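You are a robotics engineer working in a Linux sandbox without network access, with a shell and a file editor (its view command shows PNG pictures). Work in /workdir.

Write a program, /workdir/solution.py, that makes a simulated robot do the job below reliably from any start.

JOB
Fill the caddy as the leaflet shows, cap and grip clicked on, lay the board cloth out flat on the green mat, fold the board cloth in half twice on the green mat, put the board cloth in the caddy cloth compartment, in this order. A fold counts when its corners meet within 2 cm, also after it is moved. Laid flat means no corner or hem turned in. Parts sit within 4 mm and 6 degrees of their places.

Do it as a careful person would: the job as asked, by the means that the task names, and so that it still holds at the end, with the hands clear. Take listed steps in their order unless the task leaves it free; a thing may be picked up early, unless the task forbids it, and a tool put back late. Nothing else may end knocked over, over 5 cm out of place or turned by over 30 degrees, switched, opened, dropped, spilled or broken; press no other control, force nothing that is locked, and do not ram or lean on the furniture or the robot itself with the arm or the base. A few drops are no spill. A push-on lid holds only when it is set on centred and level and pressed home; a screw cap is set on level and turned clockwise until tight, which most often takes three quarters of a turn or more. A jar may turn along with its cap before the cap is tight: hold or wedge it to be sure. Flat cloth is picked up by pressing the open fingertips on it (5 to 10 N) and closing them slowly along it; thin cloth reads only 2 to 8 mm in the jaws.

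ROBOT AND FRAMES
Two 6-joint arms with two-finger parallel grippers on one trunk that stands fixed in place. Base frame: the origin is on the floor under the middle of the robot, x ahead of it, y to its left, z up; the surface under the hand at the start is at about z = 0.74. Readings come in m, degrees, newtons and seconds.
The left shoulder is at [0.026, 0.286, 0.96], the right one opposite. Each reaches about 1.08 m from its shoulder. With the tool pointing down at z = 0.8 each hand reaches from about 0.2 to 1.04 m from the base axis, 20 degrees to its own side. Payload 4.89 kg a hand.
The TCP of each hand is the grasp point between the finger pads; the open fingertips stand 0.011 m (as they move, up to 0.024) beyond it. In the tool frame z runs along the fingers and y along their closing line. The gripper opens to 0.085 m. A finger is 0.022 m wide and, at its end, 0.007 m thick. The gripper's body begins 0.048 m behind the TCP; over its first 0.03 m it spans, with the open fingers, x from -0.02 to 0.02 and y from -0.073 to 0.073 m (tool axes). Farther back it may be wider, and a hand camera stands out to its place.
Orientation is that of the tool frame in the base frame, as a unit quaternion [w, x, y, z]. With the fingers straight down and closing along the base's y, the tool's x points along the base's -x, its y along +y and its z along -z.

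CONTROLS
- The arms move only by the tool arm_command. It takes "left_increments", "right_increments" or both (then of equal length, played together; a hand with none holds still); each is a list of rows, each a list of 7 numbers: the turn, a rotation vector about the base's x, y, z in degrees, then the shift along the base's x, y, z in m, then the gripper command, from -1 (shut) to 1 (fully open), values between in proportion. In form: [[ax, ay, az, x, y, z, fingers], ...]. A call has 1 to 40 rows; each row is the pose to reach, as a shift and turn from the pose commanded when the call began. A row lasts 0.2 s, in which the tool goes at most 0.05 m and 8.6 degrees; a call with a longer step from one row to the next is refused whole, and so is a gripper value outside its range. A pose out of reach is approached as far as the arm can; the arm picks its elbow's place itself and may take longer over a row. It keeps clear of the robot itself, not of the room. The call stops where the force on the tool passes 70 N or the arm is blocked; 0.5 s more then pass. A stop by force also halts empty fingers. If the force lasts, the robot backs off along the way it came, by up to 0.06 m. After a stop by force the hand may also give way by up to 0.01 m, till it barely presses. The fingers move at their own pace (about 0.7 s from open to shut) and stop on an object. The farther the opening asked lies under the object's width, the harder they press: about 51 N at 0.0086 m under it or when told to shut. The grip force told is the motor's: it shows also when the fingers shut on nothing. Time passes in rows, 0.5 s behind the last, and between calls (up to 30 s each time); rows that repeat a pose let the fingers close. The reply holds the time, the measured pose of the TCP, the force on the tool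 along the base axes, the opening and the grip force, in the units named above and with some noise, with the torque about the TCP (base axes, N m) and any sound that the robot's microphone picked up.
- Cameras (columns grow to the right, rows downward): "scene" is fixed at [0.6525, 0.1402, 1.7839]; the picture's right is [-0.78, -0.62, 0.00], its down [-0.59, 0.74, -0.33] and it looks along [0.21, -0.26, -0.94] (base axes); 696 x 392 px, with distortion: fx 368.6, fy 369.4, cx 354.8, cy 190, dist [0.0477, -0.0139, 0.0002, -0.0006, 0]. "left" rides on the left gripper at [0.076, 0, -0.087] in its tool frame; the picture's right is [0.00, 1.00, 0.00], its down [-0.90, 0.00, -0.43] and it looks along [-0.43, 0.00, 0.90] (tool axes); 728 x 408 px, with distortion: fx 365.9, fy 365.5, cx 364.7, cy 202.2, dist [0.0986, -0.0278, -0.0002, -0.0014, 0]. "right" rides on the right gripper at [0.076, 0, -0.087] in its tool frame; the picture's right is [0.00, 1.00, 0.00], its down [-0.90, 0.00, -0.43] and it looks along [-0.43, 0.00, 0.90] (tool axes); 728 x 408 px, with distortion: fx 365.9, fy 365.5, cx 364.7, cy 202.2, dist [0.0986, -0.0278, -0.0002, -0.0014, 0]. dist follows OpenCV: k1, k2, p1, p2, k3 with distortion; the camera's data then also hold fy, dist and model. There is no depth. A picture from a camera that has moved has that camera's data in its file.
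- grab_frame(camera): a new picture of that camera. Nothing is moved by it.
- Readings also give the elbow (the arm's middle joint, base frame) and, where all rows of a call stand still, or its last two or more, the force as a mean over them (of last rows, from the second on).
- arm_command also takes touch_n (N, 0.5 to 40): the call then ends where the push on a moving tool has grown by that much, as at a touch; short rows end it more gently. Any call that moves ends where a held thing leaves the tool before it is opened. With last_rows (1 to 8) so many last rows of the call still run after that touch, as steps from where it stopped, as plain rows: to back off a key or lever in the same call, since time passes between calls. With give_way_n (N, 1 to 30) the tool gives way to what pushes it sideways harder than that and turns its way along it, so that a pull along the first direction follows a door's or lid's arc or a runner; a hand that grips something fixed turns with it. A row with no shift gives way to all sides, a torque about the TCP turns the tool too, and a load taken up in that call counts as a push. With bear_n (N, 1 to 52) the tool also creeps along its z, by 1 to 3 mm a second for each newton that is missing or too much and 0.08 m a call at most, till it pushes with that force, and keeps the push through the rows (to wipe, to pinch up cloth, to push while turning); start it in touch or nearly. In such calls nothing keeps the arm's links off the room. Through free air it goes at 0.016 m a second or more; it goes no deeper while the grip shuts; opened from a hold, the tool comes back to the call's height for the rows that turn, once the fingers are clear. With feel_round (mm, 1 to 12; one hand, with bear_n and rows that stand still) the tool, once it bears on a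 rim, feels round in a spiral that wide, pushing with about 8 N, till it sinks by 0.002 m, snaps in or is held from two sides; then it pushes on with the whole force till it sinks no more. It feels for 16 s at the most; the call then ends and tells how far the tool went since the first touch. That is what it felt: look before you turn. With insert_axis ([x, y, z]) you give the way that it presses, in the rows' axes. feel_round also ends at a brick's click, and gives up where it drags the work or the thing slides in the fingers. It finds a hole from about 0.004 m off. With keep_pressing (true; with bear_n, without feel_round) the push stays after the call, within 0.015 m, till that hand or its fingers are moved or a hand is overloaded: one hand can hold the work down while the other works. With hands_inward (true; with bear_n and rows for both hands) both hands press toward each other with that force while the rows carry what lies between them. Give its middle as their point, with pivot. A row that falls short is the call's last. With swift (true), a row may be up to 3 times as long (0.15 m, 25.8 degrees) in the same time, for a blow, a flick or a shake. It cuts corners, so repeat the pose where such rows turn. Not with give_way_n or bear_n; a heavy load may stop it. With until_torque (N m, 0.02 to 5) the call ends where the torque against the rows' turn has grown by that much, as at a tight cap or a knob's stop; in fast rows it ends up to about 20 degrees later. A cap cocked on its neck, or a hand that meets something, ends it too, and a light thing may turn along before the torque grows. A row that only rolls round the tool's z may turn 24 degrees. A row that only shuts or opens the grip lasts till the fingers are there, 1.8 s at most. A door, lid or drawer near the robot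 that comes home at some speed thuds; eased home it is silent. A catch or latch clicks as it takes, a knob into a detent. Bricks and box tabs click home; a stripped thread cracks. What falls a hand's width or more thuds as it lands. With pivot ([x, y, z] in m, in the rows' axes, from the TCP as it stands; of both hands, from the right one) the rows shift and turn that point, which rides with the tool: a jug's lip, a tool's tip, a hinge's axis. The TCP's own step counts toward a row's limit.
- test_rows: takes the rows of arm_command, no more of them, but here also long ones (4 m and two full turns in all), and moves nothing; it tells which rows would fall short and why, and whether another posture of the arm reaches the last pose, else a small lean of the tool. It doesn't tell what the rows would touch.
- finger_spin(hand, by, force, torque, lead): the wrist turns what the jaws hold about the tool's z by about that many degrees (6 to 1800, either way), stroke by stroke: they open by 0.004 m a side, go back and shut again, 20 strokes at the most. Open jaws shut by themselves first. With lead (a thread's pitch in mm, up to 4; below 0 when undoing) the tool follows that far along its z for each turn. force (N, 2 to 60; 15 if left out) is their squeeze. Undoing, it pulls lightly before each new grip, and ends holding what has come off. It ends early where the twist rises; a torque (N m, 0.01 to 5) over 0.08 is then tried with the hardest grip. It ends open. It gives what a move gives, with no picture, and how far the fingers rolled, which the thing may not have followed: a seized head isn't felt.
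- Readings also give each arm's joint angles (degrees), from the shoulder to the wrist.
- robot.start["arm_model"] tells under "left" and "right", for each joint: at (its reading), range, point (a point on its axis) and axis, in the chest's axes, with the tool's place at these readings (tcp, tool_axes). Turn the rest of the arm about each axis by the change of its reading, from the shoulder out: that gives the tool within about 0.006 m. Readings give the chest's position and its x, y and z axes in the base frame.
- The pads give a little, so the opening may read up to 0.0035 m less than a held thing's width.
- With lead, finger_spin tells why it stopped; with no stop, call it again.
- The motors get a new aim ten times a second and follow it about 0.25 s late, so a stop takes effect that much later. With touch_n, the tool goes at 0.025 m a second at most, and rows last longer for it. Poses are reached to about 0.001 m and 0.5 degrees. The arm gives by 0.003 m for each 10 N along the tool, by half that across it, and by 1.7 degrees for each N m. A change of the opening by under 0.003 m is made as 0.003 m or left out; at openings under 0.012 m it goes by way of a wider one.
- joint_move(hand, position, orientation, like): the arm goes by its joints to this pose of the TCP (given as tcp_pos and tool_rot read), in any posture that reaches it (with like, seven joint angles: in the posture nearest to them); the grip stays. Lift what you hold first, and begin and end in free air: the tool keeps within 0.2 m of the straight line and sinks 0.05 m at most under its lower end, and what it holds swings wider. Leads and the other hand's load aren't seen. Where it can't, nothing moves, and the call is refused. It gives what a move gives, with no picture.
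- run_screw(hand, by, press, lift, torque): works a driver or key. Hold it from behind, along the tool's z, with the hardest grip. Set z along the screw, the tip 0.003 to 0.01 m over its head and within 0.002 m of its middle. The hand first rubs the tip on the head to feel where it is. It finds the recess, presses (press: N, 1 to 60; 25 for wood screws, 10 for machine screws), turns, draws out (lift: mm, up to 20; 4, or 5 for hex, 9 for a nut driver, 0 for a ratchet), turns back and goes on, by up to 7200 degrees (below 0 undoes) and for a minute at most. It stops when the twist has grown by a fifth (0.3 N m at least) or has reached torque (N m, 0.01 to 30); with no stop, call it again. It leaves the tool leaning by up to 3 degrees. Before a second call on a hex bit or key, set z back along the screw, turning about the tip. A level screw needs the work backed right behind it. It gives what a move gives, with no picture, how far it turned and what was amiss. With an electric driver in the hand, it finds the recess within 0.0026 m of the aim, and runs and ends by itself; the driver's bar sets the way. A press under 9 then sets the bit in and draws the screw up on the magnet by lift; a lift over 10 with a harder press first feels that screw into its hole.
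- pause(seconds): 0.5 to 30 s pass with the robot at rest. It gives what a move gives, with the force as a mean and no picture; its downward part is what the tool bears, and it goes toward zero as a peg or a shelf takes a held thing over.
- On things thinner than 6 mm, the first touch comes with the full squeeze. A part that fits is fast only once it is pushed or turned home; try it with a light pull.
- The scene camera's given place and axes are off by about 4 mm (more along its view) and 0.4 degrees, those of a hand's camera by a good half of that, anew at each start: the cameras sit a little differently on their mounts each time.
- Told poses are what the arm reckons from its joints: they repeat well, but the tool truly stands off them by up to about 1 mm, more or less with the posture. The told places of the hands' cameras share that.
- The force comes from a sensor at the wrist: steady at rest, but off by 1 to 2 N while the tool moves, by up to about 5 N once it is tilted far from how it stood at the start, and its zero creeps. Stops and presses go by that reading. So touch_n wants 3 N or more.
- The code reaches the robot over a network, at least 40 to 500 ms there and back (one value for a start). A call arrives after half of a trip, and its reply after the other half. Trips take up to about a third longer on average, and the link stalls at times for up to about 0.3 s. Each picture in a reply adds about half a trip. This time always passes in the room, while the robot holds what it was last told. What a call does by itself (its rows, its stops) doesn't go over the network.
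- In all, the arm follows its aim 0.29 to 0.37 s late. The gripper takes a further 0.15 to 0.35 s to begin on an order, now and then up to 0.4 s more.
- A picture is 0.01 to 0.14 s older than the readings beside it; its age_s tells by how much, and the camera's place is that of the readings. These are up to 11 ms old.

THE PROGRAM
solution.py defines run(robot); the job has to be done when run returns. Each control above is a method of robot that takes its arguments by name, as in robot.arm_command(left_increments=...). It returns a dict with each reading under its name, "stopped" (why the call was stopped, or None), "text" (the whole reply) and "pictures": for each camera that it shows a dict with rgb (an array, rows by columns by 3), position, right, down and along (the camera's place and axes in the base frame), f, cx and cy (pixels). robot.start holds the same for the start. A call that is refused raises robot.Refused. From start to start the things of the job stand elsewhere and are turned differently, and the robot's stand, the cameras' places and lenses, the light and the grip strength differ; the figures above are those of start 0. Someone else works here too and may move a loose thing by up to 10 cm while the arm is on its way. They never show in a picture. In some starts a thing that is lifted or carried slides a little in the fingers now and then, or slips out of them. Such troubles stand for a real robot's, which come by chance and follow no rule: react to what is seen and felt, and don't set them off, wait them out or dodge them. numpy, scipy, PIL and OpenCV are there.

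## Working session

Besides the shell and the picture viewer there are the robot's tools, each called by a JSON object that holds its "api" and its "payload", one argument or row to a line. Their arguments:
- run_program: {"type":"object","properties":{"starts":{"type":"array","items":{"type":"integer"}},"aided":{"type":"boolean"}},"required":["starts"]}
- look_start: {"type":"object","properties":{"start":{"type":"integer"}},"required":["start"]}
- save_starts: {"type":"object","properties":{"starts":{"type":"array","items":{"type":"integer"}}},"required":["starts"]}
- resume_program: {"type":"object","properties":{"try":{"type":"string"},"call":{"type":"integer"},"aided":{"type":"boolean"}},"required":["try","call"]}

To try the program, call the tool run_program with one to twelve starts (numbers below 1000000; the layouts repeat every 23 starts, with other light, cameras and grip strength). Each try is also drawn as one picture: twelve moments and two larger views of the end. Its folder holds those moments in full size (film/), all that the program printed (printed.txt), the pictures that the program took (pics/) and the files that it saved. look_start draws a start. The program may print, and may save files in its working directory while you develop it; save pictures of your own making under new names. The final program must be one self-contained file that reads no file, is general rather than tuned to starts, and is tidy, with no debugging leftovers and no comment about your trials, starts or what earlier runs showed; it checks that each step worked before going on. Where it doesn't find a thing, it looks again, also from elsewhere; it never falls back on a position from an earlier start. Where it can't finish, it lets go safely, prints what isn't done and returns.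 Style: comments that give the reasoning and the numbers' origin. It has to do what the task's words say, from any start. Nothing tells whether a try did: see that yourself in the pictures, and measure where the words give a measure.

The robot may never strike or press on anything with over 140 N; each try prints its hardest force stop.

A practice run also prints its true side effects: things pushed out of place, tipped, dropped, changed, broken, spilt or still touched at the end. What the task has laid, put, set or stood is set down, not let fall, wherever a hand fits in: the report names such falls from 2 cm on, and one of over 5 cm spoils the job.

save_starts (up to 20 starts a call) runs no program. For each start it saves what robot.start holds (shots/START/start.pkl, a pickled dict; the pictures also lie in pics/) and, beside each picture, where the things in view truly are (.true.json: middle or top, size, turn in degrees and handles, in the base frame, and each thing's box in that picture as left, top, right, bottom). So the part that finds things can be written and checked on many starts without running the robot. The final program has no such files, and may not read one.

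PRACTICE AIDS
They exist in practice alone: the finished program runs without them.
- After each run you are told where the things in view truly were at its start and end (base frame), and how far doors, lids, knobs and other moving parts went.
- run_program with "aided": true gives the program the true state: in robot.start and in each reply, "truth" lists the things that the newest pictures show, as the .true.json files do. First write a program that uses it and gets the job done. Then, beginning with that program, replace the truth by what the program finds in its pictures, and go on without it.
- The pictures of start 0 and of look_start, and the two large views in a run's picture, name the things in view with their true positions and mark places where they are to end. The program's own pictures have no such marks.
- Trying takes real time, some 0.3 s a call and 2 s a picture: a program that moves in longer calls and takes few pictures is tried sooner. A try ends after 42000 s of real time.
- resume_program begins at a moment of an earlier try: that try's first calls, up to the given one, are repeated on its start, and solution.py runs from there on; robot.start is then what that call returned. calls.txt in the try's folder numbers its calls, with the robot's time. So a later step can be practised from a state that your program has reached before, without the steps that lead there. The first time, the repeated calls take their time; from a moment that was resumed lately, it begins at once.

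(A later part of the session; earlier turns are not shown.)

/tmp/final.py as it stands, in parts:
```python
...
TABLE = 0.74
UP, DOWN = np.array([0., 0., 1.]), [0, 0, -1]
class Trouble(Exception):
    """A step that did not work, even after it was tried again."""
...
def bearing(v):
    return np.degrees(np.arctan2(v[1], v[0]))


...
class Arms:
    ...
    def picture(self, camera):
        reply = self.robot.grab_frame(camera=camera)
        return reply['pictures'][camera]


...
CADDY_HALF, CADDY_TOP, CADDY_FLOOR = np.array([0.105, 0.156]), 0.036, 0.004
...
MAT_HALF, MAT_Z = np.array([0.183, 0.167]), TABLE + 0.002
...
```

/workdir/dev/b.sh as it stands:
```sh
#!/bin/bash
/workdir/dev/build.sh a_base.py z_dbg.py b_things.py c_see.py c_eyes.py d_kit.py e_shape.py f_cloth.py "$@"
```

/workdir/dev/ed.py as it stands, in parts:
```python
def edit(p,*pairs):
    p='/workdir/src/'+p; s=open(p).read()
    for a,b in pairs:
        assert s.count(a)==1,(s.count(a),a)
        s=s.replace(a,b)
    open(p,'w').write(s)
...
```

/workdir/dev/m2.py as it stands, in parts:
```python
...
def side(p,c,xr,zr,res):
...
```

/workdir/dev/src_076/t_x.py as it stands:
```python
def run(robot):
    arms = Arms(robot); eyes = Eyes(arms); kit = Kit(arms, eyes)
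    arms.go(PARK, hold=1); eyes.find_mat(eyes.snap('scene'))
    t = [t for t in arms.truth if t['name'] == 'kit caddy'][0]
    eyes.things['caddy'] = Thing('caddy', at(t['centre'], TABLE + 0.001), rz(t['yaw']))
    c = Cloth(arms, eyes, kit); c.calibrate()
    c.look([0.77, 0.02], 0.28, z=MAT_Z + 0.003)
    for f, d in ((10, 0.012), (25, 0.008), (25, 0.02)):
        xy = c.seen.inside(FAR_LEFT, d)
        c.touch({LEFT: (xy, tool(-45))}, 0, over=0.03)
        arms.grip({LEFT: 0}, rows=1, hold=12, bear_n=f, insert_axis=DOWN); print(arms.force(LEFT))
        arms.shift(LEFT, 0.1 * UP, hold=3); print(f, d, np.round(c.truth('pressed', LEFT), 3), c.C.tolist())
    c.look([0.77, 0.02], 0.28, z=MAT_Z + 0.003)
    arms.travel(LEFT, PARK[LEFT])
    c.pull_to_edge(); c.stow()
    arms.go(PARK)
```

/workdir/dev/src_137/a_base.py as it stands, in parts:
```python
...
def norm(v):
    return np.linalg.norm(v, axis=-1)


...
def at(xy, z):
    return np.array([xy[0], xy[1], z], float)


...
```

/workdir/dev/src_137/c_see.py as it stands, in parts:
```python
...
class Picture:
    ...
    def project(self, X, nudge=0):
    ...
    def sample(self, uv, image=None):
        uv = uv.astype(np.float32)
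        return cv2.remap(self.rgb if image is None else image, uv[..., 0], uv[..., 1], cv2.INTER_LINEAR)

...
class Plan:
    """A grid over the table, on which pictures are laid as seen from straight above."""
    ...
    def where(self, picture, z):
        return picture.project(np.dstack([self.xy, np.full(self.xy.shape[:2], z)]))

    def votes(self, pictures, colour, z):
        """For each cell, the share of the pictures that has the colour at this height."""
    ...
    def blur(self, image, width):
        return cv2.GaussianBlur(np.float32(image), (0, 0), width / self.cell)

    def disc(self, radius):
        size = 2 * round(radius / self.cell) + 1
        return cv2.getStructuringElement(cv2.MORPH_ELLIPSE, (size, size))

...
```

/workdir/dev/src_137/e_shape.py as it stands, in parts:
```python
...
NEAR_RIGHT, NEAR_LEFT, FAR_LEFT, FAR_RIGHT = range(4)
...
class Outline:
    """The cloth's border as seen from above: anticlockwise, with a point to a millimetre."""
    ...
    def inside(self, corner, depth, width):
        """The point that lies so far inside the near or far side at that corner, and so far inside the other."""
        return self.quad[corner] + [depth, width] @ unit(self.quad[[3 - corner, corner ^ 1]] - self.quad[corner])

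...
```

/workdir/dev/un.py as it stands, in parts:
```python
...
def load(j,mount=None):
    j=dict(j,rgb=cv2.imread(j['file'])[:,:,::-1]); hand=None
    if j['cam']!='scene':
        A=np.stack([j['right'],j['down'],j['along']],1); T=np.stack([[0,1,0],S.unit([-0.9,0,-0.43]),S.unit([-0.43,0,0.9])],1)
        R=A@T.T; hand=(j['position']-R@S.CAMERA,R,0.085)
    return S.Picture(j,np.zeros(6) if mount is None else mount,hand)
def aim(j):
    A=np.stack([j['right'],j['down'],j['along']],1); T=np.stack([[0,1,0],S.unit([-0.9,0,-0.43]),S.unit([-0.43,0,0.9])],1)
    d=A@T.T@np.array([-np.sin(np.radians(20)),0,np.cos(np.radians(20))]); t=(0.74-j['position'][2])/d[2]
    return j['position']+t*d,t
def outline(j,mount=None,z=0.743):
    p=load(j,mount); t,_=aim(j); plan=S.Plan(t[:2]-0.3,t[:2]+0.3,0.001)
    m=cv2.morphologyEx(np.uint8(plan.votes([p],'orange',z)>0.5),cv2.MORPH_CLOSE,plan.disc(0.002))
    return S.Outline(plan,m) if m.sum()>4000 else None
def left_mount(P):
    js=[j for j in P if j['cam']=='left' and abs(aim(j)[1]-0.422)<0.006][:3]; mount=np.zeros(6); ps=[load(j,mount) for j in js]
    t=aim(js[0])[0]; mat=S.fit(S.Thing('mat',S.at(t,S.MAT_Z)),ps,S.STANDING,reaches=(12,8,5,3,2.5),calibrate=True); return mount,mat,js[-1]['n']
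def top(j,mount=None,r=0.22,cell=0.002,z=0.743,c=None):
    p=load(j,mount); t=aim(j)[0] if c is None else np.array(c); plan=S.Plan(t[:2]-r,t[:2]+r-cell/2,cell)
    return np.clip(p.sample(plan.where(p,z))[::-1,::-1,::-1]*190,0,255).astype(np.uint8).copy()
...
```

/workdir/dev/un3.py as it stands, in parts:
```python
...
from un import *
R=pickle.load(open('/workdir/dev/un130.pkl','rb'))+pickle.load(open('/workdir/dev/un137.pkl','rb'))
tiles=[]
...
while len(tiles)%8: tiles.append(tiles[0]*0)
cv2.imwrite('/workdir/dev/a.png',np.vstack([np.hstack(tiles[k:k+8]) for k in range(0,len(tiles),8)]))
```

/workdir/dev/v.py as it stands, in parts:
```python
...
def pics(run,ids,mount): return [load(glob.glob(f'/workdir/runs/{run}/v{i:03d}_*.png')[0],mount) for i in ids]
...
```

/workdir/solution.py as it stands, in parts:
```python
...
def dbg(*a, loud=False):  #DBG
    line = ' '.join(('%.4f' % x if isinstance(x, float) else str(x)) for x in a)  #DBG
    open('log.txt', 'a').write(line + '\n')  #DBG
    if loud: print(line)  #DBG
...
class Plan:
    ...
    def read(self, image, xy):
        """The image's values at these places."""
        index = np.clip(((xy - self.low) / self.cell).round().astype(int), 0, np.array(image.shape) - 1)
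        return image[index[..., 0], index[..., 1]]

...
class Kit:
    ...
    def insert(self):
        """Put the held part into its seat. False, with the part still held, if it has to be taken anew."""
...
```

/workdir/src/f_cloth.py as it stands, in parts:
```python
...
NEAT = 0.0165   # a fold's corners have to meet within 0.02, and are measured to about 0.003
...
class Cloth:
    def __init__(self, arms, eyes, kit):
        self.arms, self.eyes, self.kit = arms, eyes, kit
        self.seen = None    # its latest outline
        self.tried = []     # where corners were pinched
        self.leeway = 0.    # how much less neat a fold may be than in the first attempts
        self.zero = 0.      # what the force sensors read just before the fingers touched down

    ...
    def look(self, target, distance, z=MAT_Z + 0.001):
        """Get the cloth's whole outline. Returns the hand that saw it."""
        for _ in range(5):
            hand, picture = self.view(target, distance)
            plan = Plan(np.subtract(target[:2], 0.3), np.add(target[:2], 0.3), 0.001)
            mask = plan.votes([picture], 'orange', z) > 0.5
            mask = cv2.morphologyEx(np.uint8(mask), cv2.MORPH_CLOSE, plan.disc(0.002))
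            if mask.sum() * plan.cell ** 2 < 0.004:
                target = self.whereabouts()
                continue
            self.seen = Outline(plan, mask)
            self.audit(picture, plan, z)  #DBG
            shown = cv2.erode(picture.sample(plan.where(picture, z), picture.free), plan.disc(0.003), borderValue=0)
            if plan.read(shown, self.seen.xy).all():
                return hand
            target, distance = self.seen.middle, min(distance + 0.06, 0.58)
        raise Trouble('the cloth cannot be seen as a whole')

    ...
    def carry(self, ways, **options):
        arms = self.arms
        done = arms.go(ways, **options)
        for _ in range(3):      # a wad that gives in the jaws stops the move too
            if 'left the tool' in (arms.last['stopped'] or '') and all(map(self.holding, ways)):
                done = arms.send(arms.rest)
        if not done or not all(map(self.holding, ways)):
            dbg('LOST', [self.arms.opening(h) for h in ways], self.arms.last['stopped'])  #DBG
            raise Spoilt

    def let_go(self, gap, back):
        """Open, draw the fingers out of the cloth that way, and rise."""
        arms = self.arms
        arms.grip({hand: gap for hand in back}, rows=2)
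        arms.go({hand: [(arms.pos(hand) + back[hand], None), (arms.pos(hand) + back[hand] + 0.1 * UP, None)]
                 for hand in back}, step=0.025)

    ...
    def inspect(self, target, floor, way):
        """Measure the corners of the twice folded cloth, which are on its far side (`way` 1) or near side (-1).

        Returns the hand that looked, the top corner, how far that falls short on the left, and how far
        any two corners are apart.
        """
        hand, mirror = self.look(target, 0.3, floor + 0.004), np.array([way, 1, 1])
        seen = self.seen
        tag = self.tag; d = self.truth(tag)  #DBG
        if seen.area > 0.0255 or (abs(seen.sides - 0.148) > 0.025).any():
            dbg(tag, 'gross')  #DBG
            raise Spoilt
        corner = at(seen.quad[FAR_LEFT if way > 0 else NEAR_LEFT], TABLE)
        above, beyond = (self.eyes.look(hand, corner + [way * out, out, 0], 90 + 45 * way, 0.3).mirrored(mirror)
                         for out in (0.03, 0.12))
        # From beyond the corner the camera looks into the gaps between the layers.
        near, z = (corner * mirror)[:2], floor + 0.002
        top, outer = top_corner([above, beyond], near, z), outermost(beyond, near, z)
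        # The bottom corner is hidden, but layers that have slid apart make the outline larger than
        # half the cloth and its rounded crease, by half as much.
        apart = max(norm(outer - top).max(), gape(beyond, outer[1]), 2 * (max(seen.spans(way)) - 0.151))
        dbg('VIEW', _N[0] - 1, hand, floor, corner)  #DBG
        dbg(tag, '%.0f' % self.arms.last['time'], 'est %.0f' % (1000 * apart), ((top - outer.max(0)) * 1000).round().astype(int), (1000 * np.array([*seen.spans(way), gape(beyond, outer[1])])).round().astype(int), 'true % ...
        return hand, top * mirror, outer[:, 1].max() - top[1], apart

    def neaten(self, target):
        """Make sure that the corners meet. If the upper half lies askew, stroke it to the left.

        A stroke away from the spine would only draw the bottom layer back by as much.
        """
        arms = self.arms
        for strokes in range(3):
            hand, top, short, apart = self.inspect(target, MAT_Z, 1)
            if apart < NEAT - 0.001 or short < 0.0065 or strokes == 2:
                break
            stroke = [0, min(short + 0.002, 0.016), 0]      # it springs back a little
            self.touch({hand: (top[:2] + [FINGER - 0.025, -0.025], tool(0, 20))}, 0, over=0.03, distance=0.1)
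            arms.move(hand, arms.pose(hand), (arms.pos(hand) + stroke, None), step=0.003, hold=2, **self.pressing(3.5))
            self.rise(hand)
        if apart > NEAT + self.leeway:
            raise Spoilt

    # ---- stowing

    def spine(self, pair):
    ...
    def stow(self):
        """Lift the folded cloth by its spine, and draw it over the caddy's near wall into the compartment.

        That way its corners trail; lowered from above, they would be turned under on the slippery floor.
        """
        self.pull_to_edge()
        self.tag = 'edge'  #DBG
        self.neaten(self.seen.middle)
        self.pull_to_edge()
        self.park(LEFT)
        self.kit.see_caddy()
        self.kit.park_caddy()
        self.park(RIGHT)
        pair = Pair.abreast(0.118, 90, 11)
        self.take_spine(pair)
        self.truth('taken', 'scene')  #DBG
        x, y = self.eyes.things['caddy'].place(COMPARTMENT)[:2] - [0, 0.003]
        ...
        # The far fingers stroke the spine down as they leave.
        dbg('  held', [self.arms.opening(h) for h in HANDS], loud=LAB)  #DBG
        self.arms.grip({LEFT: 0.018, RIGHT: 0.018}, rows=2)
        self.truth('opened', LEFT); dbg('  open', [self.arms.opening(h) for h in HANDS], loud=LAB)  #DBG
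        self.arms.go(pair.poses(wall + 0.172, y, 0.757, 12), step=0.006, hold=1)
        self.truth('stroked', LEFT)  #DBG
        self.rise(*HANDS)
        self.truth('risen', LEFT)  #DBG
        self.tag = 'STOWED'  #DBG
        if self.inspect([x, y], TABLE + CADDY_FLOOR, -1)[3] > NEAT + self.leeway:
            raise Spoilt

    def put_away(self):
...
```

```bash
cd /workdir; ls runs/138_start214 | head -30; head -c 1500 runs/138_start214/log.txt; for r in 120 124 126 129; do d=$(ls -d runs/${r}_start*); echo; echo $d; head -3 $d/calls.txt; wc -l $d/calls.txt; grep -n -i "resum\|repeat" $d/calls.txt | head -3; done; cat src/t_x.py src/t_y.py
```

```text
calls.txt
film
film.png
log.txt
pics
printed.txt
solution.py
t004.png
t005.png
t006.png
t007.png
v001_scene.pkl
v001_scene.png
v002_scene.pkl
v002_scene.png
v003_scene.pkl
v003_scene.png
v004_right.pkl
v004_right.png
v005_left.pkl
v005_left.png
v006_left.pkl
v006_left.png
v007_left.pkl
v007_left.png
v008_left.pkl
v008_left.png
  pic v001_scene 687.5000
  pic v002_scene 687.5000
TRUE x 688 [[0.772, -0.03, 0.743], [0.779, -0.039, 0.743], [0.724, -0.005, 0.743], [0.716, -0.026, 0.759]] open 0.2300 top 0.7830 pairs [11, 28, 54, 58, 65, 66]
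  pic v003_scene 687.5000
TRUE start 688 [[0.772, -0.03, 0.743], [0.779, -0.039, 0.743], [0.724, -0.005, 0.743], [0.716, -0.026, 0.759]] open 0.2300 top 0.7830 pairs [11, 28, 54, 58, 65, 66]
  pic v004_right 691.8000
TRUE look 692 [[0.772, -0.03, 0.743], [0.779, -0.039, 0.743], [0.724, -0.005, 0.743], [0.716, -0.026, 0.759]] open 0.2300 top 0.7830 pairs [11, 28, 54, 58, 65, 66]
  seen area 0.0180 quad [[0.545, -0.109], [0.609, 0.025], [0.71, 0.01], [0.771, -0.052]] sides [149 102  87 233] missing [43  3  1  1]
  pic v005_left 700.2000
TRUE look 700 [[0.772, -0.03, 0.743], [0.779, -0.039, 0.743], [0.724, -0.005, 0.743], [0.716, -0.026, 0.759]] open 0.2300 top 0.7830 pairs [11, 28, 54, 58, 65, 66]
  seen area 0.0187 quad [[0.554, -0.092], [0.608, 0.028], [0.718, 0.007], [0.795, -0.074]] sides [131 111 112 241] missing [25  4  2 35]
  slid [0.6043 0.5548] [array([4.51, 0.26, 7.8 ]), array([-3.71,  0.46,  7.71])]
  pic v006_left 722.8000
TRUE look 723 [[0.751, 0.022, 0.743], [0.758, 0.014, 0.743], [0.696, 0.025, 0.743], [0.687, 0.011, 0.757]] open 0.2400 top 0.7810 pairs [11, 22, 55, 63, 66, 72]
  seen area 0.0193 quad [[0.565, -0.108], [0.578, 0.021], [0.695, 0.034], [0.787, -0.032]] sides [130 118 114 235] missing [26  7  3 37]
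TRUE slid 723 [[0.751, 0.022, 0.743], [0.
runs/120_start158
1 2.5 s arm_command
2 4.9 s arm_command
3 4.9 s grab_frame
387 runs/120_start158/calls.txt

runs/124_start158
1 2.5 s arm_command
2 4.9 s arm_command
3 4.9 s grab_frame
503 runs/124_start158/calls.txt

runs/126_start158
1 2.5 s arm_command
2 4.9 s arm_command
3 4.9 s grab_frame
353 runs/126_start158/calls.txt

runs/129_start158
1 2.5 s arm_command
2 4.9 s arm_command
3 4.9 s grab_frame
356 runs/129_start158/calls.txt
LAB, CAP = True, 1250
def run(robot):
    arms, eyes, kit, c, pair, y = hanging(robot)
    c.lay(pair, y + 0.04, 0.135, 0.69, 90)
    c.let_go(0.025, {hand: 0.04 * unit([-1, 0, 1]) for hand in HANDS})
    c.tag = 'FOLD2'; c.neaten([0.77, y])
    c.stow()
LAB = True
def scoop(c, hands, inside, gap, roll, d):
    arms, quad = c.arms, c.seen.quad
    print('SCOOP', hands, inside, gap, roll, d)
    corner = {LEFT: NEAR_LEFT, RIGHT: NEAR_RIGHT}
    spots = {hand: (c.seen.inside(corner[hand], inside, gap / 2 - 0.007), tool(0, 0, -SIDE[hand] * -roll)) for hand in hands}
    if LEFT not in hands: c.park(LEFT)
    else: arms.go(Pair.abreast(0.3, 45, 15).poses(*quad[:2].mean(0), 0.95))
    c.touch(spots, gap, over=0.022)
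    rows = 8; shares = np.minimum(np.arange(1, rows + 4) / rows, 1); up = 0.0015 + tip(0) - tip(gap) - gap / 2 * heading(roll)[1]
    arms.send({h: [(arms.pos(h) + s * np.array([0, SIDE[h] * gap / 2, up]), arms.rot(h)) for s in shares] for h in hands}, {h: gap * (1 - shares) for h in hands})
    print([arms.opening(h) for h in hands], [arms.force(h) for h in hands]); c.truth('scooped', RIGHT)
    arms.go({h: [(arms.pos(h) + by, None) for by in ([0, 0, 0.005], at(d, 0.005), at(d, 0.015))] for h in hands}, step=0.01, hold=1)
    c.truth('pulled', RIGHT)
    arms.grip({h: gap for h in hands}, rows=2, hold=1)
    c.rise(*hands)
    c.look(c.seen.middle + d, 0.3, MAT_Z + 0.004); c.truth('after'); print((1000 * (c.seen.quad[:2] - quad[:2])).round().tolist())
def run(robot):
    arms, eyes, kit, c, pair, y = hanging(robot)
    c.lay(pair, y, 0.135, 0.76, 90)
    c.let_go(0.025, {hand: 0.04 * unit([-1, 0, 1]) for hand in HANDS})
    c.look([0.83, y], 0.3, MAT_Z + 0.004); c.truth('FOLD2')
    scoop(c, [RIGHT], 0.016, 0.045, 12, [-0.04, 0])
    scoop(c, HANDS, 0.016, 0.045, 15, [-0.04, 0])
    scoop(c, HANDS, 0.016, 0.032, 15, [-0.04, 0])
```

```bash
cd /workdir; grep -h "LOST" runs/*/log.txt | sed 's/LOST \[[^]]*\]//; s/[0-9.]\+/N/g' | sort | uniq -c | sort -rn | head -8; grep -n "MAT_HALF =" src/*.py; cat runs/137_start213/printed.txt | head; for d in runs/137_start*; do echo -n "${d: -3} $(tail -1 $d/calls.txt | cut -d' ' -f2) $(grep -o 'attempt [0-9]*' $d/printed.txt); "; done; echo; python3 - <<'EOF'
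import sys; sys.path.insert(0,'/workdir/dev')
from un2 import *
P=pics('137_start213'); m,mat,_=left_mount(P); print(mat.p)
import glob
def calls(d): return open(d+'/calls.txt').read().split('\n')
a=calls('/workdir/runs/129_start158')
for d in sorted(glob.glob('/workdir/runs/*_start158')):
    try: b=calls(d)
    except Exception: continue
    print(d[14:17],next((i for i,(x,y) in enumerate(zip(a,b)) if x!=y),None),end='; ')
EOF
ls -ld --time-style=full-iso runs/12[0-9]_start158 runs/13[1-6]_* runs/138* | awk '{print $6,$7,$9}' | cut -c6-19,30- | awk '!s[substr($0,15,10)]++'; ls -l --time-style=full-iso runs/138_start214/{solution.py,v001_scene.png,film.png}
```

```text
     47  None
     28  stopped in row N (right hand): the held thing left the tool; the commanded pose is now the measured one
     25  stopped in row N (left hand): the held thing left the tool; the commanded pose is now the measured one
Giving up, because no attempt has come out neat. Not done: spreading, folding and stowing the cloth.
206 4683.7 attempt 6; 207 3655.0 attempt 6; 208 1398.5 attempt 3; 209 2988.4 attempt 6; 210 2937.0 attempt 7; 211 1078.0 attempt 1; 212 970.6 attempt 1; 213 10010.4 attempt ; 214 758.5 attempt 1; 215 952.1 attempt 1; 216 820.2 attempt 1; 217 787.2 attempt 1; 
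[0.83494546 0.10649713 0.74200008]
101 290; 108 291; 109 291; 110 291; 111 291; 112 291; 113 291; 114 291; 115 291; 116 291; 117 291; 118 291; 119 291; 120 291; 121 291; 122 291; 123 291; 124 301; 126 300; 128 295; 129 None; 01-04 22:07:48 runs/120_start158
01-04 22:10:32 runs/121_start158
01-04 22:10:32 runs/122_start158
01-04 22:10:32 runs/123_start158
01-04 22:10:32 runs/124_start158
01-04 22:10:32 runs/126_start158
01-04 22:10:32 runs/128_start158
01-04 22:10:32 runs/129_start158
01-04 22:11:37 runs/131_start202
01-04 22:11:37 runs/132_start304
01-04 22:13:15 runs/133_start319
01-04 22:13:15 runs/134_start331
01-04 22:25:35 runs/135_start333
01-04 22:50:27 runs/136_start332
01-05 03:44:28 runs/138_start214
-rw-r--r-- 1 agent agent 1145329 1970-01-01 00:00:00.000000000 +0000 runs/138_start214/film.png
-rw-r--r-- 1 agent agent  137224 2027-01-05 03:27:37.317160219 +0000 runs/138_start214/solution.py
-rw-r--r-- 1 agent agent  396160 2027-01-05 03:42:14.933437830 +0000 runs/138_start214/v001_scene.png
```

```bash
cd /workdir; for r in 112 120 124; do echo "== $r"; sed -n '/def neaten/,/# ---- stowing/p' runs/${r}_start158/solution.py; grep -E "^(FOLD2|edge|STOWED|faces|taken|dragged)" runs/${r}_start158/printed.txt | cut -c1-100; done; grep -n "MAT_HALF" src/*.py | head -3; grep -h -o "stopped in row[^;]*" runs/*/log.txt runs/*/printed.txt | sed 's/[0-9.]\+/N/g' | sort | uniq -c | sort -rn | head
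```

```text
== 112
    def neaten(self, target, floor, way, slack, tag):
        """Stroke the top layer outward till it is short by no more than `slack`, and check the fold."""
        arms = self.arms
        for strokes in range(3):
            hand, top, outer, apart = self.inspect(target, floor, way, tag)
            short = np.maximum((outer - top)[:2] * [way, 1], 0)
            if norm(short) < slack or strokes == 2:
                break
            stroke = unit(short) * min(norm(short), 0.014) * [way, 1]   # it springs back by 4 mm
            self.touch({hand: (top[:2] + [FINGER - 0.025 * way, -0.025], tool(0, 20))}, 0, over=0.03, distance=0.1)
            arms.move(hand, arms.pose(hand), (arms.pos(hand) + at(stroke, 0), None), step=0.003, hold=2, **self.pressing(3.5))
            self.rise(hand)
        if apart > self.tolerance:
            raise Spoilt

    # ---- stowing
FOLD2      -5  -2  -3|    3   1  -1|    4  -1   1|   -3   3   3| [846. 112. 746.] 10
FOLD2 600 est 16 [-7  2  2] [156 152] true 10
edge        7  -4  -4|    3  -2   0|    1  -2   2|  -12   8   2| [714. 102. 746.] 23
edge 646 est 22 [-18   1   2] [150 156] true 23
edge        4  -3  -3|    2  -1   0|    0  -1   1|   -6   6   3| [716. 101. 746.] 15
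edge 673 est 14 [-8  2  3] [145 153] true 15
faces       4  -4  -3|    2  -2   0|    0  -2   1|   -6   6   3| [716. 102. 746.] 16
dragged    -7   0   2|   -7  -1   0|   -2  -8  -1|   16   9  -1| [ 627. -244.  746.] 25
STOWED     -4   2   3|   -7  -1   0|   -3  -9  -1|   15   9  -1| [ 629. -243.  746.] 25
STOWED 745 est 25 [ 2 -7  2] [155 156] true 25
== 120
    def neaten(self, target, lead, tag):
        """Stroke the top layer until its corner leads the outermost one by about that, and check the fold."""
        arms = self.arms
        for strokes in range(3):
            hand, top, outer, apart = self.inspect(target, MAT_Z, 1, tag)
            short = (outer - top)[:2] + lead
            if norm(short) < 0.009 or strokes == 2:
                break
            stroke = unit(short) * min(norm(short) + 0.003, 0.016)      # it springs back a little
            self.touch({hand: (top[:2] + [FINGER - 0.025, -0.025], tool(0, 20))}, 0, over=0.03, distance=0.1)
            arms.move(hand, arms.pose(hand), (arms.pos(hand) + at(stroke, 0), None), step=0.003, hold=2, **self.pressing(3.5))
            self.rise(hand)
        if apart > self.tolerance:
            raise Spoilt

    # ---- stowing
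FOLD2      -5  -2  -3|    3   0  -1|    4  -2   1|   -3   2   3| [835. 112. 746.] 10
FOLD2 600 est 17 [-8  2  3] [157 152] true 10
edge       11   4  -4|    7   8   0|   -2 -10   2|  -16  -2   2| [713. 100. 746.] 28
edge 668 est 29 [-28  -8   4] [157 160] true 28
edge        4   5  -3|    2   7  -2|    4 -10   2|  -10  -1   3| [720. 100. 746.] 17
edge 696 est 20 [-14  -9   4] [149 158] true 17
edge       -4   3  -3|    2   5  -1|    6  -9   2|   -5   0   2| [728. 102. 746.] 16
edge 723 est 14 [-8 -7  2] [152 155] true 16
faces       2   2  -4|    4   4  -2|    3  -8   2|  -10   2   4| [713. 106. 746.] 16
taken      -6  25   9|  -12 -28 -22|   -8 -32 -19|   26  35  31| [682.  76. 768.] 90
dragged     5  26 -14|  -15 -30  16|  -15 -35  12|   24  40 -14| [ 615. -257.  760.] 89
STOWED      6  26 -12|  -16 -33  14|  -15 -37   8|   25  43 -12| [ 618. -265.  756.] 92
== 124
    def neaten(self, target, lead, tag):
        """Stroke the top layer until its corner leads the outermost one by about that, and check the fold."""
        arms = self.arms
        for strokes in range(3):
            hand, top, outer, apart = self.inspect(target, MAT_Z, 1, tag)
            short = (outer - top)[:2] + lead
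            if norm(short) < 0.009 or strokes == 2:
                break
            stroke = unit(short) * min(norm(short) + 0.003, 0.016)      # it springs back a little
            self.touch({hand: (top[:2] + [FINGER - 0.025, -0.025], tool(0, 20))}, 0, over=0.03, distance=0.1)
            arms.move(hand, arms.pose(hand), (arms.pos(hand) + at(stroke, 0), None), step=0.003, hold=2, **self.pressing(3.5))
            self.rise(hand)
        if apart > self.tolerance:
            raise Spoilt

    # ---- stowing
FOLD2      -5  -2  -3|    3   1  -1|    4  -2   2|   -3   3   3| [820. 153. 746.] 10
FOLD2 601 est 15 [-8  2  3] [157 150] true 10
edge        1   2  -4|    3   0  -2|    2  -4   2|   -5   2   2| [717.  60. 746.] 9
edge 645 est 11 [-9  0  5] [149 150] true 9
edge       -4   5  -2|   -2   3  -2|    4  -4   2|    2  -3   2| [722.  57. 746.] 13
edge 673 est 13 [ 1 -9  1] [151 150] true 13
faces      -4   4  -2|   -1   2  -2|    4  -3   2|    1  -2   2| [711.  64. 746.] 11
taken      -8   0   0|   -4   0  -3|    0   0  -1|   13   2   5| [687.  64. 784.] 22
FOLD2      -2   1  -3|    0   0  -2|    2  -2   3|    0   1   3| [824. 156. 746.] 8
FOLD2 759 est 14 [1 1 1] [152 149] true 8
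edge       -2   4  -4|    2   1  -2|    2  -3   2|   -2  -3   3| [716.  56. 747.] 10
edge 804 est 10 [-6 -9  4] [150 149] true 10
edge       -7   4  -3|    2   0  -2|    3  -2   2|    1  -2   3| [721.  56. 746.] 13
edge 831 est 14 [  1 -10   0] [152 148] true 13
faces      -4   1  -3|    2   1  -1|    2  -2   2|    0  -1   3| [712.  66. 746.] 8
taken      -8  -1   1|   -4   1  -4|    0  -1  -2|   14   0   5| [686.  70. 782.] 22
FOLD2      -4   0  -4|    0   2  -2|    4  -2   2|    0   0   3| [826. 150. 747.] 9
FOLD2 915 est 14 [-2  1  0] [153 149] true 9
edge       -2   8  -5|    2   8  -3|    2  -8   3|   -4  -9   4| [710.  56. 748.] 19
edge 982 est 20 [ -8 -18   5] [150 159] true 19
edge       -4   4  -4|    2   6  -2|    4  -6   2|   -1  -4   2| [712.  60. 746.] 14
edge 1009 est 12 [ -6 -12   1] [150 153] true 14
edge       -7   0  -3|   -1   2  -1|    6  -3   2|    3   0   2| [715.  64. 746.] 14
edge 1036 est 12 [0 1 1] [151 148] true 14
faces      -6   0  -3|    0   2  -1|    6  -3   2|    2   1   2| [714.  64. 746.] 13
taken      -8  -2   2|   -3   1  -3|    1   0  -2|   10   1   2| [681.  61. 786.] 18
dragged    -3  -2   2|   -2   2   0|    0  -2  -1|    4   0  -2| [ 638. -222.  747.] 8
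STOWED      1   1   4|   -2   1   0|   -1  -2  -1|    3  -1  -2| [ 648. -220.  747.] 7
STOWED 1091 est 15 [-1  0  0] [153 150] true 7
src/b_things.py:73:MAT_HALF, MAT_Z = np.array([0.183, 0.167]), TABLE + 0.002
src/b_things.py:146:            return [(grid(*np.outer(MAT_HALF, [-1, 1]), [0]), 'mat')]
src/c_eyes.py:156:        return (abs((p - self.mat.p) @ self.mat.R)[..., :2] < MAT_HALF + margin).all(-1)
    137 stopped in row N (right hand): the held thing left the tool
     98 stopped in row N (left hand): the held thing left the tool
     64 stopped in row N (right hand): it sank and bears again, or is held from two sides
     17 stopped in row N (left hand): the arm was blocked (arm near the other arm)
      8 stopped in row N (left hand): the force on the tool passed its limit at N N (the readings are from after the stop)
      6 stopped in row N (left hand): the force on the tool changed by as much as was asked
      2 stopped in row N (right hand): the force on the tool passed its limit at N N (the readings are from after the stop)
      2 stopped in row N (left hand): the force on the tool passed its limit at N N (the readings are from after the stop) (hand on the other arm)
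      1 stopped in row N (right hand): the arm was blocked (forearm on the other arm)
      1 stopped in row N (right hand): the arm was blocked (arm near the other arm)
```

```bash
cd /workdir; cat > dev/un4.py <<'EOF'
import os,sys,pickle; sys.path.insert(0,'/workdir/dev')
from un import *
R=pickle.load(open('/workdir/dev/un137.pkl','rb'))
tiles=[]
for i,r in enumerate(R):
    if r['tag']!='STOWED': continue
    o=outline(r['js'][0],r['mount'],0.748); q=o.quad; col=[]; txt=''
    for j in r['js']:
        p=load(j,r['mount']); plan=S.Plan(o.middle-0.1,o.middle+0.1,0.001)
        m=np.uint8(plan.votes([p],'orange',0.748)>0.5); inner=cv2.erode(m,plan.disc(0.004)).astype(np.float32)
        L=np.log(np.maximum(p.sample(plan.where(p,0.748))[...,0],0.05))
        b=lambda s: plan.blur(L*inner,s)/np.maximum(plan.blur(inner,s),1e-3)
        d=abs(b(0.002)-b(0.012))*inner; near=S.norm(plan.xy-q[2])<0.06
        txt+=' | all %.3f corner %.3f'%(d.max(),d[near].max())
        u,v=p.project(S.at(q[2]+[-0.02,-0.015],0.748)).astype(int); im=cv2.copyMakeBorder(cv2.imread(j['file']),200,200,200,200,0)[v+200-65:v+200+65,u+200-65:u+200+65]
        col.append(cv2.resize(im,(260,260),interpolation=cv2.INTER_CUBIC) if im.shape[:2]==(130,130) else np.zeros((260,260,3),np.uint8))
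    print(r['d'][-3:],r['js'][0]['n'],txt)
    im=np.vstack(col[:2]); cv2.putText(im,'%s %d'%(r['d'][-3:],r['js'][0]['n']),(3,14),0,0.5,(255,255,255),1); tiles.append(im)
while len(tiles)%7: tiles.append(tiles[0]*0)
cv2.imwrite('/workdir/dev/a.png',np.vstack([np.hstack(tiles[k:k+7]) for k in range(0,len(tiles),7)]))
EOF
python3 dev/un4.py
```

```text
206 1731  | all 0.047 corner 0.025 | all 0.505 corner 0.021 | all 0.519 corner 0.200
207 875  | all 0.196 corner 0.096 | all 0.305 corner 0.065 | all 0.384 corner 0.209
207 1358  | all 0.107 corner 0.107 | all 0.428 corner 0.184 | all 0.326 corner 0.085
208 586  | all 0.052 corner 0.029 | all 0.048 corner 0.035 | all 0.196 corner 0.043
209 1191  | all 0.067 corner 0.036 | all 0.065 corner 0.049 | all 0.146 corner 0.082
210 874  | all 0.146 corner 0.041 | all 0.143 corner 0.026 | all 0.154 corner 0.101
210 1241  | all 0.074 corner 0.036 | all 0.083 corner 0.037 | all 0.314 corner 0.032
211 503  | all 0.077 corner 0.077 | all 0.049 corner 0.023 | all 0.145 corner 0.145
212 416  | all 0.120 corner 0.120 | all 0.125 corner 0.125 | all 0.081 corner 0.081
214 398  | all 0.153 corner 0.131 | all 0.315 corner 0.315 | all 0.252 corner 0.072
215 449  | all 0.088 corner 0.088 | all 0.038 corner 0.028 | all 0.248 corner 0.179
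216 408  | all 0.056 corner 0.021 | all 0.090 corner 0.028 | all 0.195 corner 0.154
217 409  | all 0.036 corner 0.019 | all 0.035 corner 0.021 | all 0.070 corner 0.017
```

View /workdir/dev/a.png

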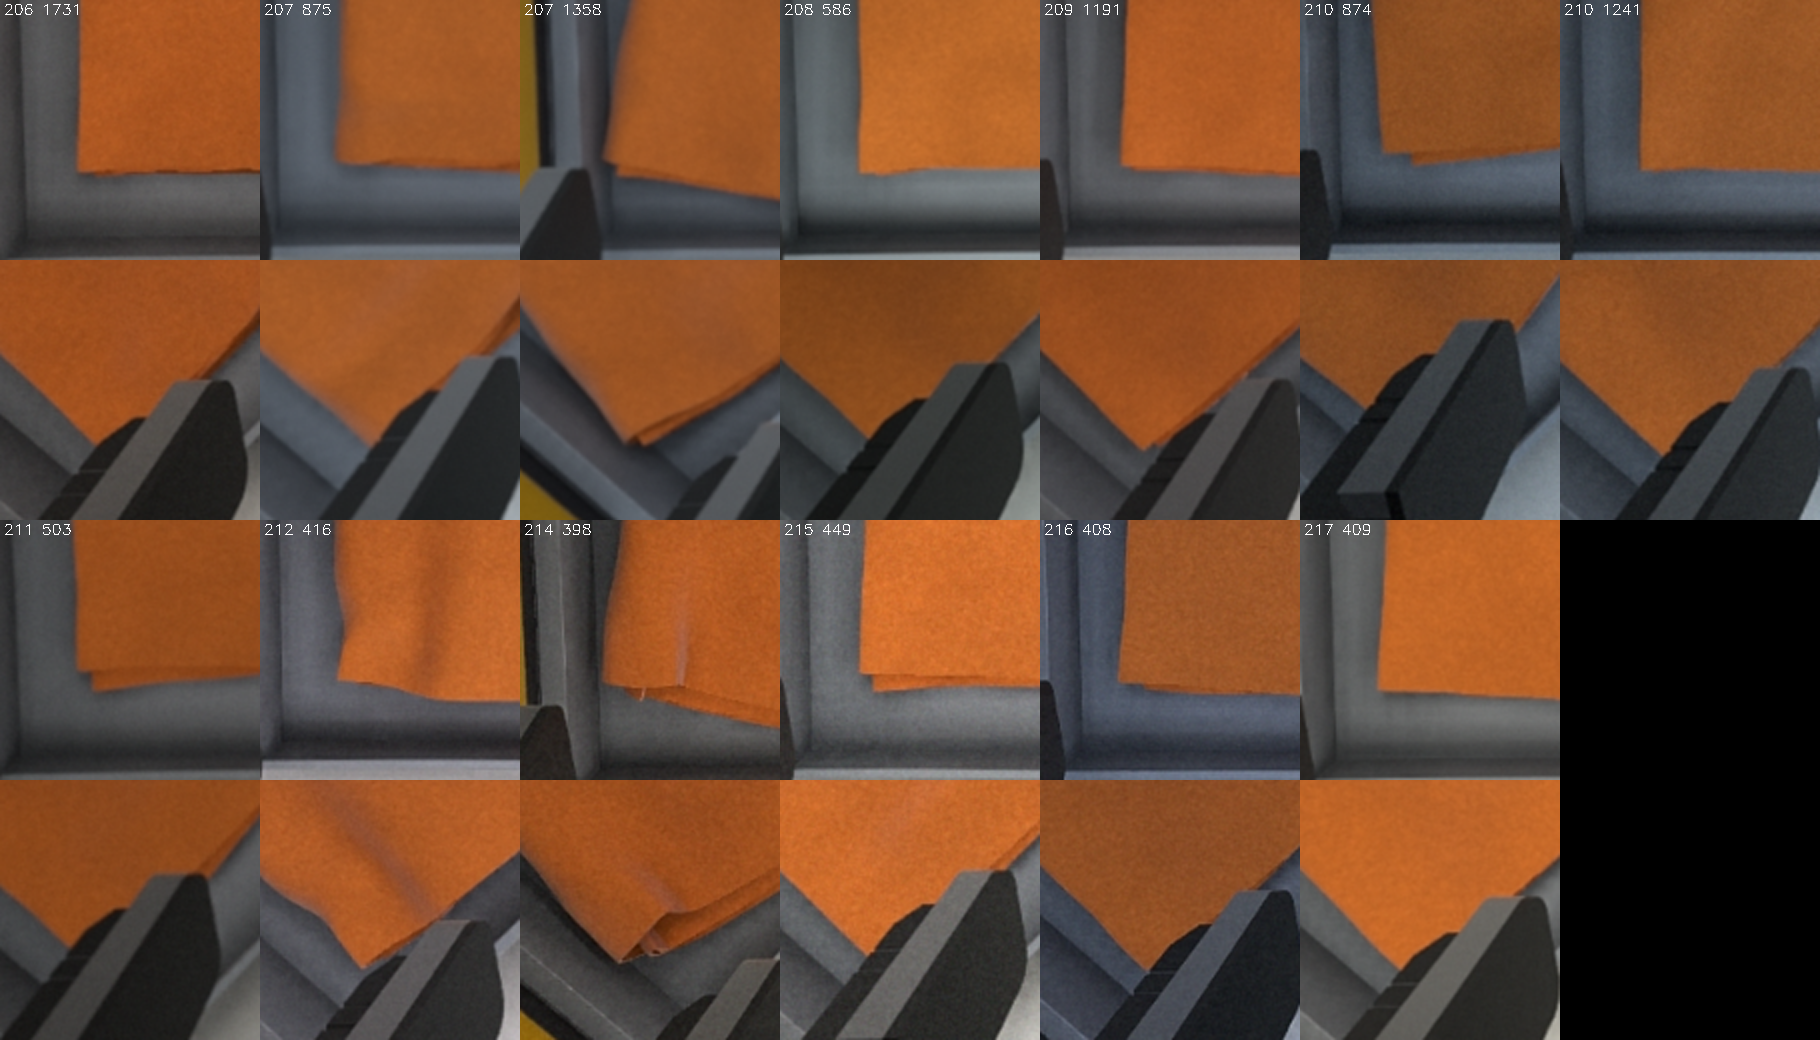

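```bash
cd /workdir; cat > dev/un5.py <<'EOF'
import os,sys,pickle; sys.path.insert(0,'/workdir/dev')
from un import *
R=pickle.load(open('/workdir/dev/un137.pkl','rb'))
def hump(p,o,z,corner,d0,w0,w1):
    xy=np.array([[o.inside(corner,d,w) for w in np.arange(w0,w1,0.002)] for d in np.arange(d0,0.06,0.001)])
    L=np.log(np.maximum(p.sample(p.project(np.dstack([xy,np.full(xy.shape[:2],z)])))[...,0].mean(1),0.05))
    return abs(L[10:]-L[:-10]).max()
for i,r in enumerate(R):
    if r['tag']!='STOWED': continue
    o=outline(r['js'][0],r['mount'],0.748); p=load(r['js'][0],r['mount'])
    print(r['d'][-3:],r['js'][0]['n'],['%.3f'%hump(p,o,0.748,2,*a) for a in [(0.004,0.012,0.036),(0.005,0.012,0.036),(0.006,0.012,0.036),(0.008,0.012,0.036),(0.005,0.01,0.025)]],'right %.3f'%hump(p,o,0.748,3,0.005,0.012,0.036))
print([(r['d'][-3:],r['tag'][0],int(r['apart']),int(r['off'][0])) for r in R if r['apart']<22])
EOF
python3 dev/un5.py
```

```text
206 1731 ['0.040', '0.040', '0.040', '0.040', '0.042'] right 0.028
207 875 ['0.121', '0.103', '0.088', '0.052', '0.085'] right 0.016
207 1358 ['0.136', '0.100', '0.073', '0.039', '0.086'] right 0.027
208 586 ['0.036', '0.036', '0.036', '0.036', '0.039'] right 0.044
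209 1191 ['0.031', '0.031', '0.031', '0.031', '0.042'] right 0.038
210 874 ['0.027', '0.027', '0.027', '0.027', '0.034'] right 0.142
210 1241 ['0.038', '0.038', '0.038', '0.038', '0.041'] right 0.040
211 503 ['0.032', '0.032', '0.032', '0.032', '0.027'] right 0.030
212 416 ['0.177', '0.177', '0.177', '0.177', '0.174'] right 0.039
214 398 ['0.115', '0.101', '0.091', '0.086', '0.098'] right 0.043
215 449 ['0.026', '0.026', '0.026', '0.026', '0.024'] right 0.026
216 408 ['0.021', '0.021', '0.021', '0.021', '0.019'] right 0.024
217 409 ['0.024', '0.024', '0.024', '0.024', '0.023'] right 0.017
[('206', 'F', 17, -8), ('206', 'F', 14, -14), ('206', 'F', 12, -8), ('206', 'e', 17, -14), ('206', 'F', 10, -7), ('206', 'e', 10, -9), ('206', 'S', 11, -5), ('207', 'F', 10, 0), ('207', 'F', 21, -16), ('207', 'F', 13, 0), ('207', 'e', 12, -11), ('207', 'F', 12, -8), ('207', 'e', 14, -14), ('207', 'F', 15, -12), ('207', 'e', 16, -15), ('207', 'S', 11, 1), ('208', 'F', 13, -7), ('208', 'e', 17, -4), ('208', 'S', 11, 1), ('209', 'F', 11, -6), ('209', 'e', 18, -11), ('209', 'e', 16, -14), ('209', 'F', 13, -9), ('209', 'e', 18, -16), ('209', 'e', 16, -15), ('209', 'F', 14, -4), ('209', 'e', 21, -15), ('209', 'e', 11, -8), ('209', 'S', 8, 0), ('210', 'F', 7, -6), ('210', 'e', 11, -10), ('210', 'S', 21, -10), ('210', 'F', 14, -7), ('210', 'e', 11, -6), ('210', 'S', 13, -5), ('211', 'F', 14, -9), ('211', 'e', 15, -15), ('211', 'S', 9, 1), ('212', 'F', 13, -11), ('212', 'e', 13, -12), ('212', 'S', 8, -1), ('214', 'F', 12, -7), ('214', 'e', 15, -14), ('214', 'S', 8, 1), ('215', 'F', 12, -8), ('215', 'e', 14, -10), ('215', 'S', 10, 0), ('216', 'F', 16, -5), ('216', 'e', 10, -6), ('216', 'S', 17, -8), ('217', 'F', 12, -10), ('217', 'e', 11, -10), ('217', 'S', 10, 1)]
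```

```bash
cd /workdir; python3 - <<'EOF'
import sys; sys.path.insert(0,'dev')
from ed import *
edit('f_cloth.py',
("""        self.seen = None    # its latest outline
""","""        self.seen = None    # its latest outline
        self.picture = None     # the picture in which that was found
"""),
("""            self.seen = Outline(plan, mask)
""","""            self.seen, self.picture = Outline(plan, mask), picture
"""),
("""        if not done or not all(map(self.holding, ways)):
            dbg('LOST'""","""        if 'passed its limit' in (arms.last['stopped'] or ''):     # it is not to be tugged at
            self.let_go(0.05, {hand: 0.01 * UP for hand in ways})
            raise Trouble('the cloth is caught on something')
        if not done or not all(map(self.holding, ways)):
            dbg('LOST'"""),
("""        Returns the hand that looked, the top corner, how far that falls short on the left, and how far
        any two corners are apart.
""","""        Returns the hand that looked, the top corner, how far that falls short ahead and on the left,
        and how far any two corners are apart.
"""),
("""        return hand, top * mirror, outer[:, 1].max() - top[1], apart
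""","""        return hand, top * mirror, (outer.max(0) - top)[:2], apart
"""),
("""        A stroke away from the spine would only draw the bottom layer back by as much.
""","""        Returns how far it lags behind the lower half. That cannot be mended: a stroke away from the
        spine would only draw the bottom layer back by as much.
"""),
("""            hand, top, short, apart = self.inspect(target, MAT_Z, 1)
""","""            hand, top, (lag, short), apart = self.inspect(target, MAT_Z, 1)
"""),
("""        if apart > NEAT + self.leeway:
            raise Spoilt

""","""        if apart > NEAT + self.leeway:
            raise Spoilt
        return lag

"""),
("""        self.neaten(self.seen.middle)
""","""        # The top layer will lie hidden at the bottom, and loses up to another 0.008 on the way.
        if self.neaten(self.seen.middle) > 0.012 + self.leeway:
            raise Spoilt
"""),
("""        self.tag = 'STOWED'  #DBG
        if self.inspect([x, y], TABLE + CADDY_FLOOR, -1)[3] > NEAT + self.leeway:
            raise Spoilt
""","""        self.check_stowed([x, y])

    def check_stowed(self, target):
        \"\"\"Make sure that the corners still meet, and that no finger has caught the spine as it left.

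        That leaves the cloth turned, or with a hump in which a length of the hidden layer is bunched up.
        On a flat spine the light changes by 4 % at most, on a hump by 10 % or more.
        \"\"\"
        floor = TABLE + CADDY_FLOOR
        self.tag = 'STOWED'  #DBG
        *_, apart = self.inspect(target, floor, -1)
        turned = abs(bearing(self.seen.quad[NEAR_LEFT] - self.seen.quad[NEAR_RIGHT]) - 90)
        humped = spine_shading(self.picture, self.seen, floor + 0.004) > 0.07 + 20 * self.leeway
        if apart > NEAT + self.leeway or turned > 7 or humped:
            raise Spoilt
"""))
open('src/e_shape.py','a').write('''

def spine_shading(picture, outline, z):
    """The most by which the light on the cloth changes within 0.01, across either end of its far side."""
    xy = np.array([[[outline.inside(corner, depth, width) for width in np.arange(0.012, 0.036, 0.002)]
                    for corner in (FAR_LEFT, FAR_RIGHT)] for depth in np.arange(0.004, 0.06, 0.001)])
    points = np.insert(xy, 2, z, -1).reshape(len(xy), -1, 3)
    red = picture.sample(picture.project(points))[..., 0].reshape(xy.shape[:3])
    light = np.log(np.maximum(red.mean(2), 0.05))
    return abs(light[10:] - light[:-10]).max()
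''')
EOF
python3 dev/final.py; cat > dev/un6.py <<'EOF'
import os,sys,pickle,types; sys.path.insert(0,'/workdir/dev'); sys.path.insert(0,'/workdir')
import un, solution as N, numpy as np
un.S=N
R=pickle.load(open('/workdir/dev/un137.pkl','rb'))
def mock(r):
    ps=[un.load(j,r['mount']) for j in r['js']]
    c=N.Cloth(None,types.SimpleNamespace(look=lambda *a:ps.pop(1)),None); c.view=lambda *a:('right',ps[0]); return c,un.aim(r['js'][0])[0][:2]
for i,r in enumerate(R):
    if r['tag']!='STOWED': continue
    c,t=mock(R[i-1])
    try: lag='%.1f'%(1000*c.neaten(t))
    except N.Spoilt: lag='spoilt'
    except AttributeError: lag='stroke'
    c,t=mock(r)
    try: c.check_stowed(t); v='accepted'
    except N.Spoilt: v='REJECTED'
    print(r['d'][-3:],r['js'][0]['n'],'lag',lag,v,'%.3f'%N.spine_shading(c.picture,c.seen,0.748))
EOF
python3 dev/un6.py; diff dev/final_137.py solution.py
```

```text
unused globals ['run']
unused methods []
unused attrs set()
2531 lines; long: []
206 1731 lag 9.0 accepted 0.040
207 875 lag 11.9 REJECTED 0.121
1809a1810,1819
> def spine_shading(picture, outline, z):
>     """The most by which the light on the cloth changes within 0.01, across either end of its far side."""
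>     xy = np.array([[[outline.inside(corner, depth, width) for width in np.arange(0.012, 0.036, 0.002)]
>                     for corner in (FAR_LEFT, FAR_RIGHT)] for depth in np.arange(0.004, 0.06, 0.001)])
>     points = np.insert(xy, 2, z, -1).reshape(len(xy), -1, 3)
>     red = picture.sample(picture.project(points))[..., 0].reshape(xy.shape[:3])
>     light = np.log(np.maximum(red.mean(2), 0.05))
>     return abs(light[10:] - light[:-10]).max()
> 
> 
1855a1866
>         self.picture = None     # the picture in which that was found
1903c1914
<             self.seen = Outline(plan, mask)
---
>             self.seen, self.picture = Outline(plan, mask), picture
1961a1973,1975
>         if 'passed its limit' in (arms.last['stopped'] or ''):     # it is not to be tugged at
>             self.let_go(0.05, {hand: 0.01 * UP for hand in ways})
>             raise Trouble('the cloth is caught on something')
2314,2315c2328,2329
<         Returns the hand that looked, the top corner, how far that falls short on the left, and how far
<         any two corners are apart.
---
>         Returns the hand that looked, the top corner, how far that falls short ahead and on the left,
>         and how far any two corners are apart.
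2330c2344
<         return hand, top * mirror, outer[:, 1].max() - top[1], apart
---
>         return hand, top * mirror, (outer.max(0) - top)[:2], apart
2335c2349,2350
<         A stroke away from the spine would only draw the bottom layer back by as much.
---
>         Returns how far it lags behind the lower half. That cannot be mended: a stroke away from the
>         spine would only draw the bottom layer back by as much.
2339c2354
<             hand, top, short, apart = self.inspect(target, MAT_Z, 1)
---
>             hand, top, (lag, short), apart = self.inspect(target, MAT_Z, 1)
2347a2363
>         return lag
2434c2450,2452
<         self.neaten(self.seen.middle)
---
>         # The top layer will lie hidden at the bottom, and loses up to another 0.008 on the way.
>         if self.neaten(self.seen.middle) > 0.012 + self.leeway:
>             raise Spoilt
2452c2470,2482
<         if self.inspect([x, y], TABLE + CADDY_FLOOR, -1)[3] > NEAT + self.leeway:
---
>         self.check_stowed([x, y])
> 
>     def check_stowed(self, target):
>         """Make sure that the corners still meet, and that no finger has caught the spine as it left.
> 
>         That leaves the cloth turned, or with a hump in which a length of the hidden layer is bunched up.
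>         On a flat spine the light changes by 4 % at most, on a hump by 10 % or more.
>         """
>         floor = TABLE + CADDY_FLOOR
>         *_, apart = self.inspect(target, floor, -1)
>         turned = abs(bearing(self.seen.quad[NEAR_LEFT] - self.seen.quad[NEAR_RIGHT]) - 90)
>         humped = spine_shading(self.picture, self.seen, floor + 0.004) > 0.07 + 20 * self.leeway
>         if apart > NEAT + self.leeway or turned > 7 or humped:
Traceback (most recent call last):
  File "/workdir/dev/un6.py", line 15, in <module>
    try: c.check_stowed(t); v='accepted'
         ~~~~~~~~~~~~~~^^^
  File "/workdir/solution.py", line 2479, in check_stowed
    *_, apart = self.inspect(target, floor, -1)
                ~~~~~~~~~~~~^^^^^^^^^^^^^^^^^^^
  File "/workdir/solution.py", line 2331, in inspect
    hand, mirror = self.look(target, 0.3, floor + 0.004), np.array([way, 1, 1])
                   ~~~~~~~~~^^^^^^^^^^^^^^^^^^^^^^^^^^^^
  File "/workdir/solution.py", line 1919, in look
    raise Trouble('the cloth cannot be seen as a whole')
solution.Trouble: the cloth cannot be seen as a whole
```

```bash
cd /workdir; sed -i "s/    c=N.Cloth(None/    ps[0].free[:]=1; c=N.Cloth(None/" dev/un6.py; python3 dev/un6.py; sed -n 1,30p solution.py; grep -n -i -E "trial|run [0-9]|start [0-9]|dbg|truth|pickle|open\(" solution.py
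```

```text
206 1731 lag 9.0 accepted 0.040
207 875 lag 11.9 REJECTED 0.121
207 1358 lag 15.6 REJECTED 0.136
208 586 lag spoilt accepted 0.044
209 1191 lag 8.6 accepted 0.038
210 874 lag 10.0 REJECTED 0.163
210 1241 lag 6.4 accepted 0.040
211 503 lag 15.2 accepted 0.032
212 416 lag 12.5 REJECTED 0.177
214 398 lag 15.0 REJECTED 0.115
215 449 lag 10.4 accepted 0.026
216 408 lag 6.2 accepted 0.024
217 409 lag 10.9 accepted 0.024
"""Fill the board-care caddy, then spread, fold and stow the board cloth.

The right hand fills the caddy and slides it off the mat; its camera finds each part by
fitting the part's outline to the pictures. Both hands then spread the cloth, fold it twice
by letting it hang double, and draw it into its compartment. Every stage is measured in a
picture, and a cloth that has not come out neat is spread anew.

Lengths are in metres, angles in degrees, forces in newtons, all in the base frame.
A pose is a pair (position, rotation matrix).
"""
import itertools
import re
from collections import Counter, namedtuple
from contextlib import suppress
from copy import copy

import cv2
import numpy as np
from scipy.optimize import linear_sum_assignment
from scipy.spatial.transform import Rotation

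LEFT, RIGHT = HANDS = ('left', 'right')
SIDE = {LEFT: -1, RIGHT: 1}
TABLE = 0.74
UP, DOWN = np.array([0., 0., 1.]), [0, 0, -1]


class Trouble(Exception):
    """A step that did not work, even after it was tried again."""
```

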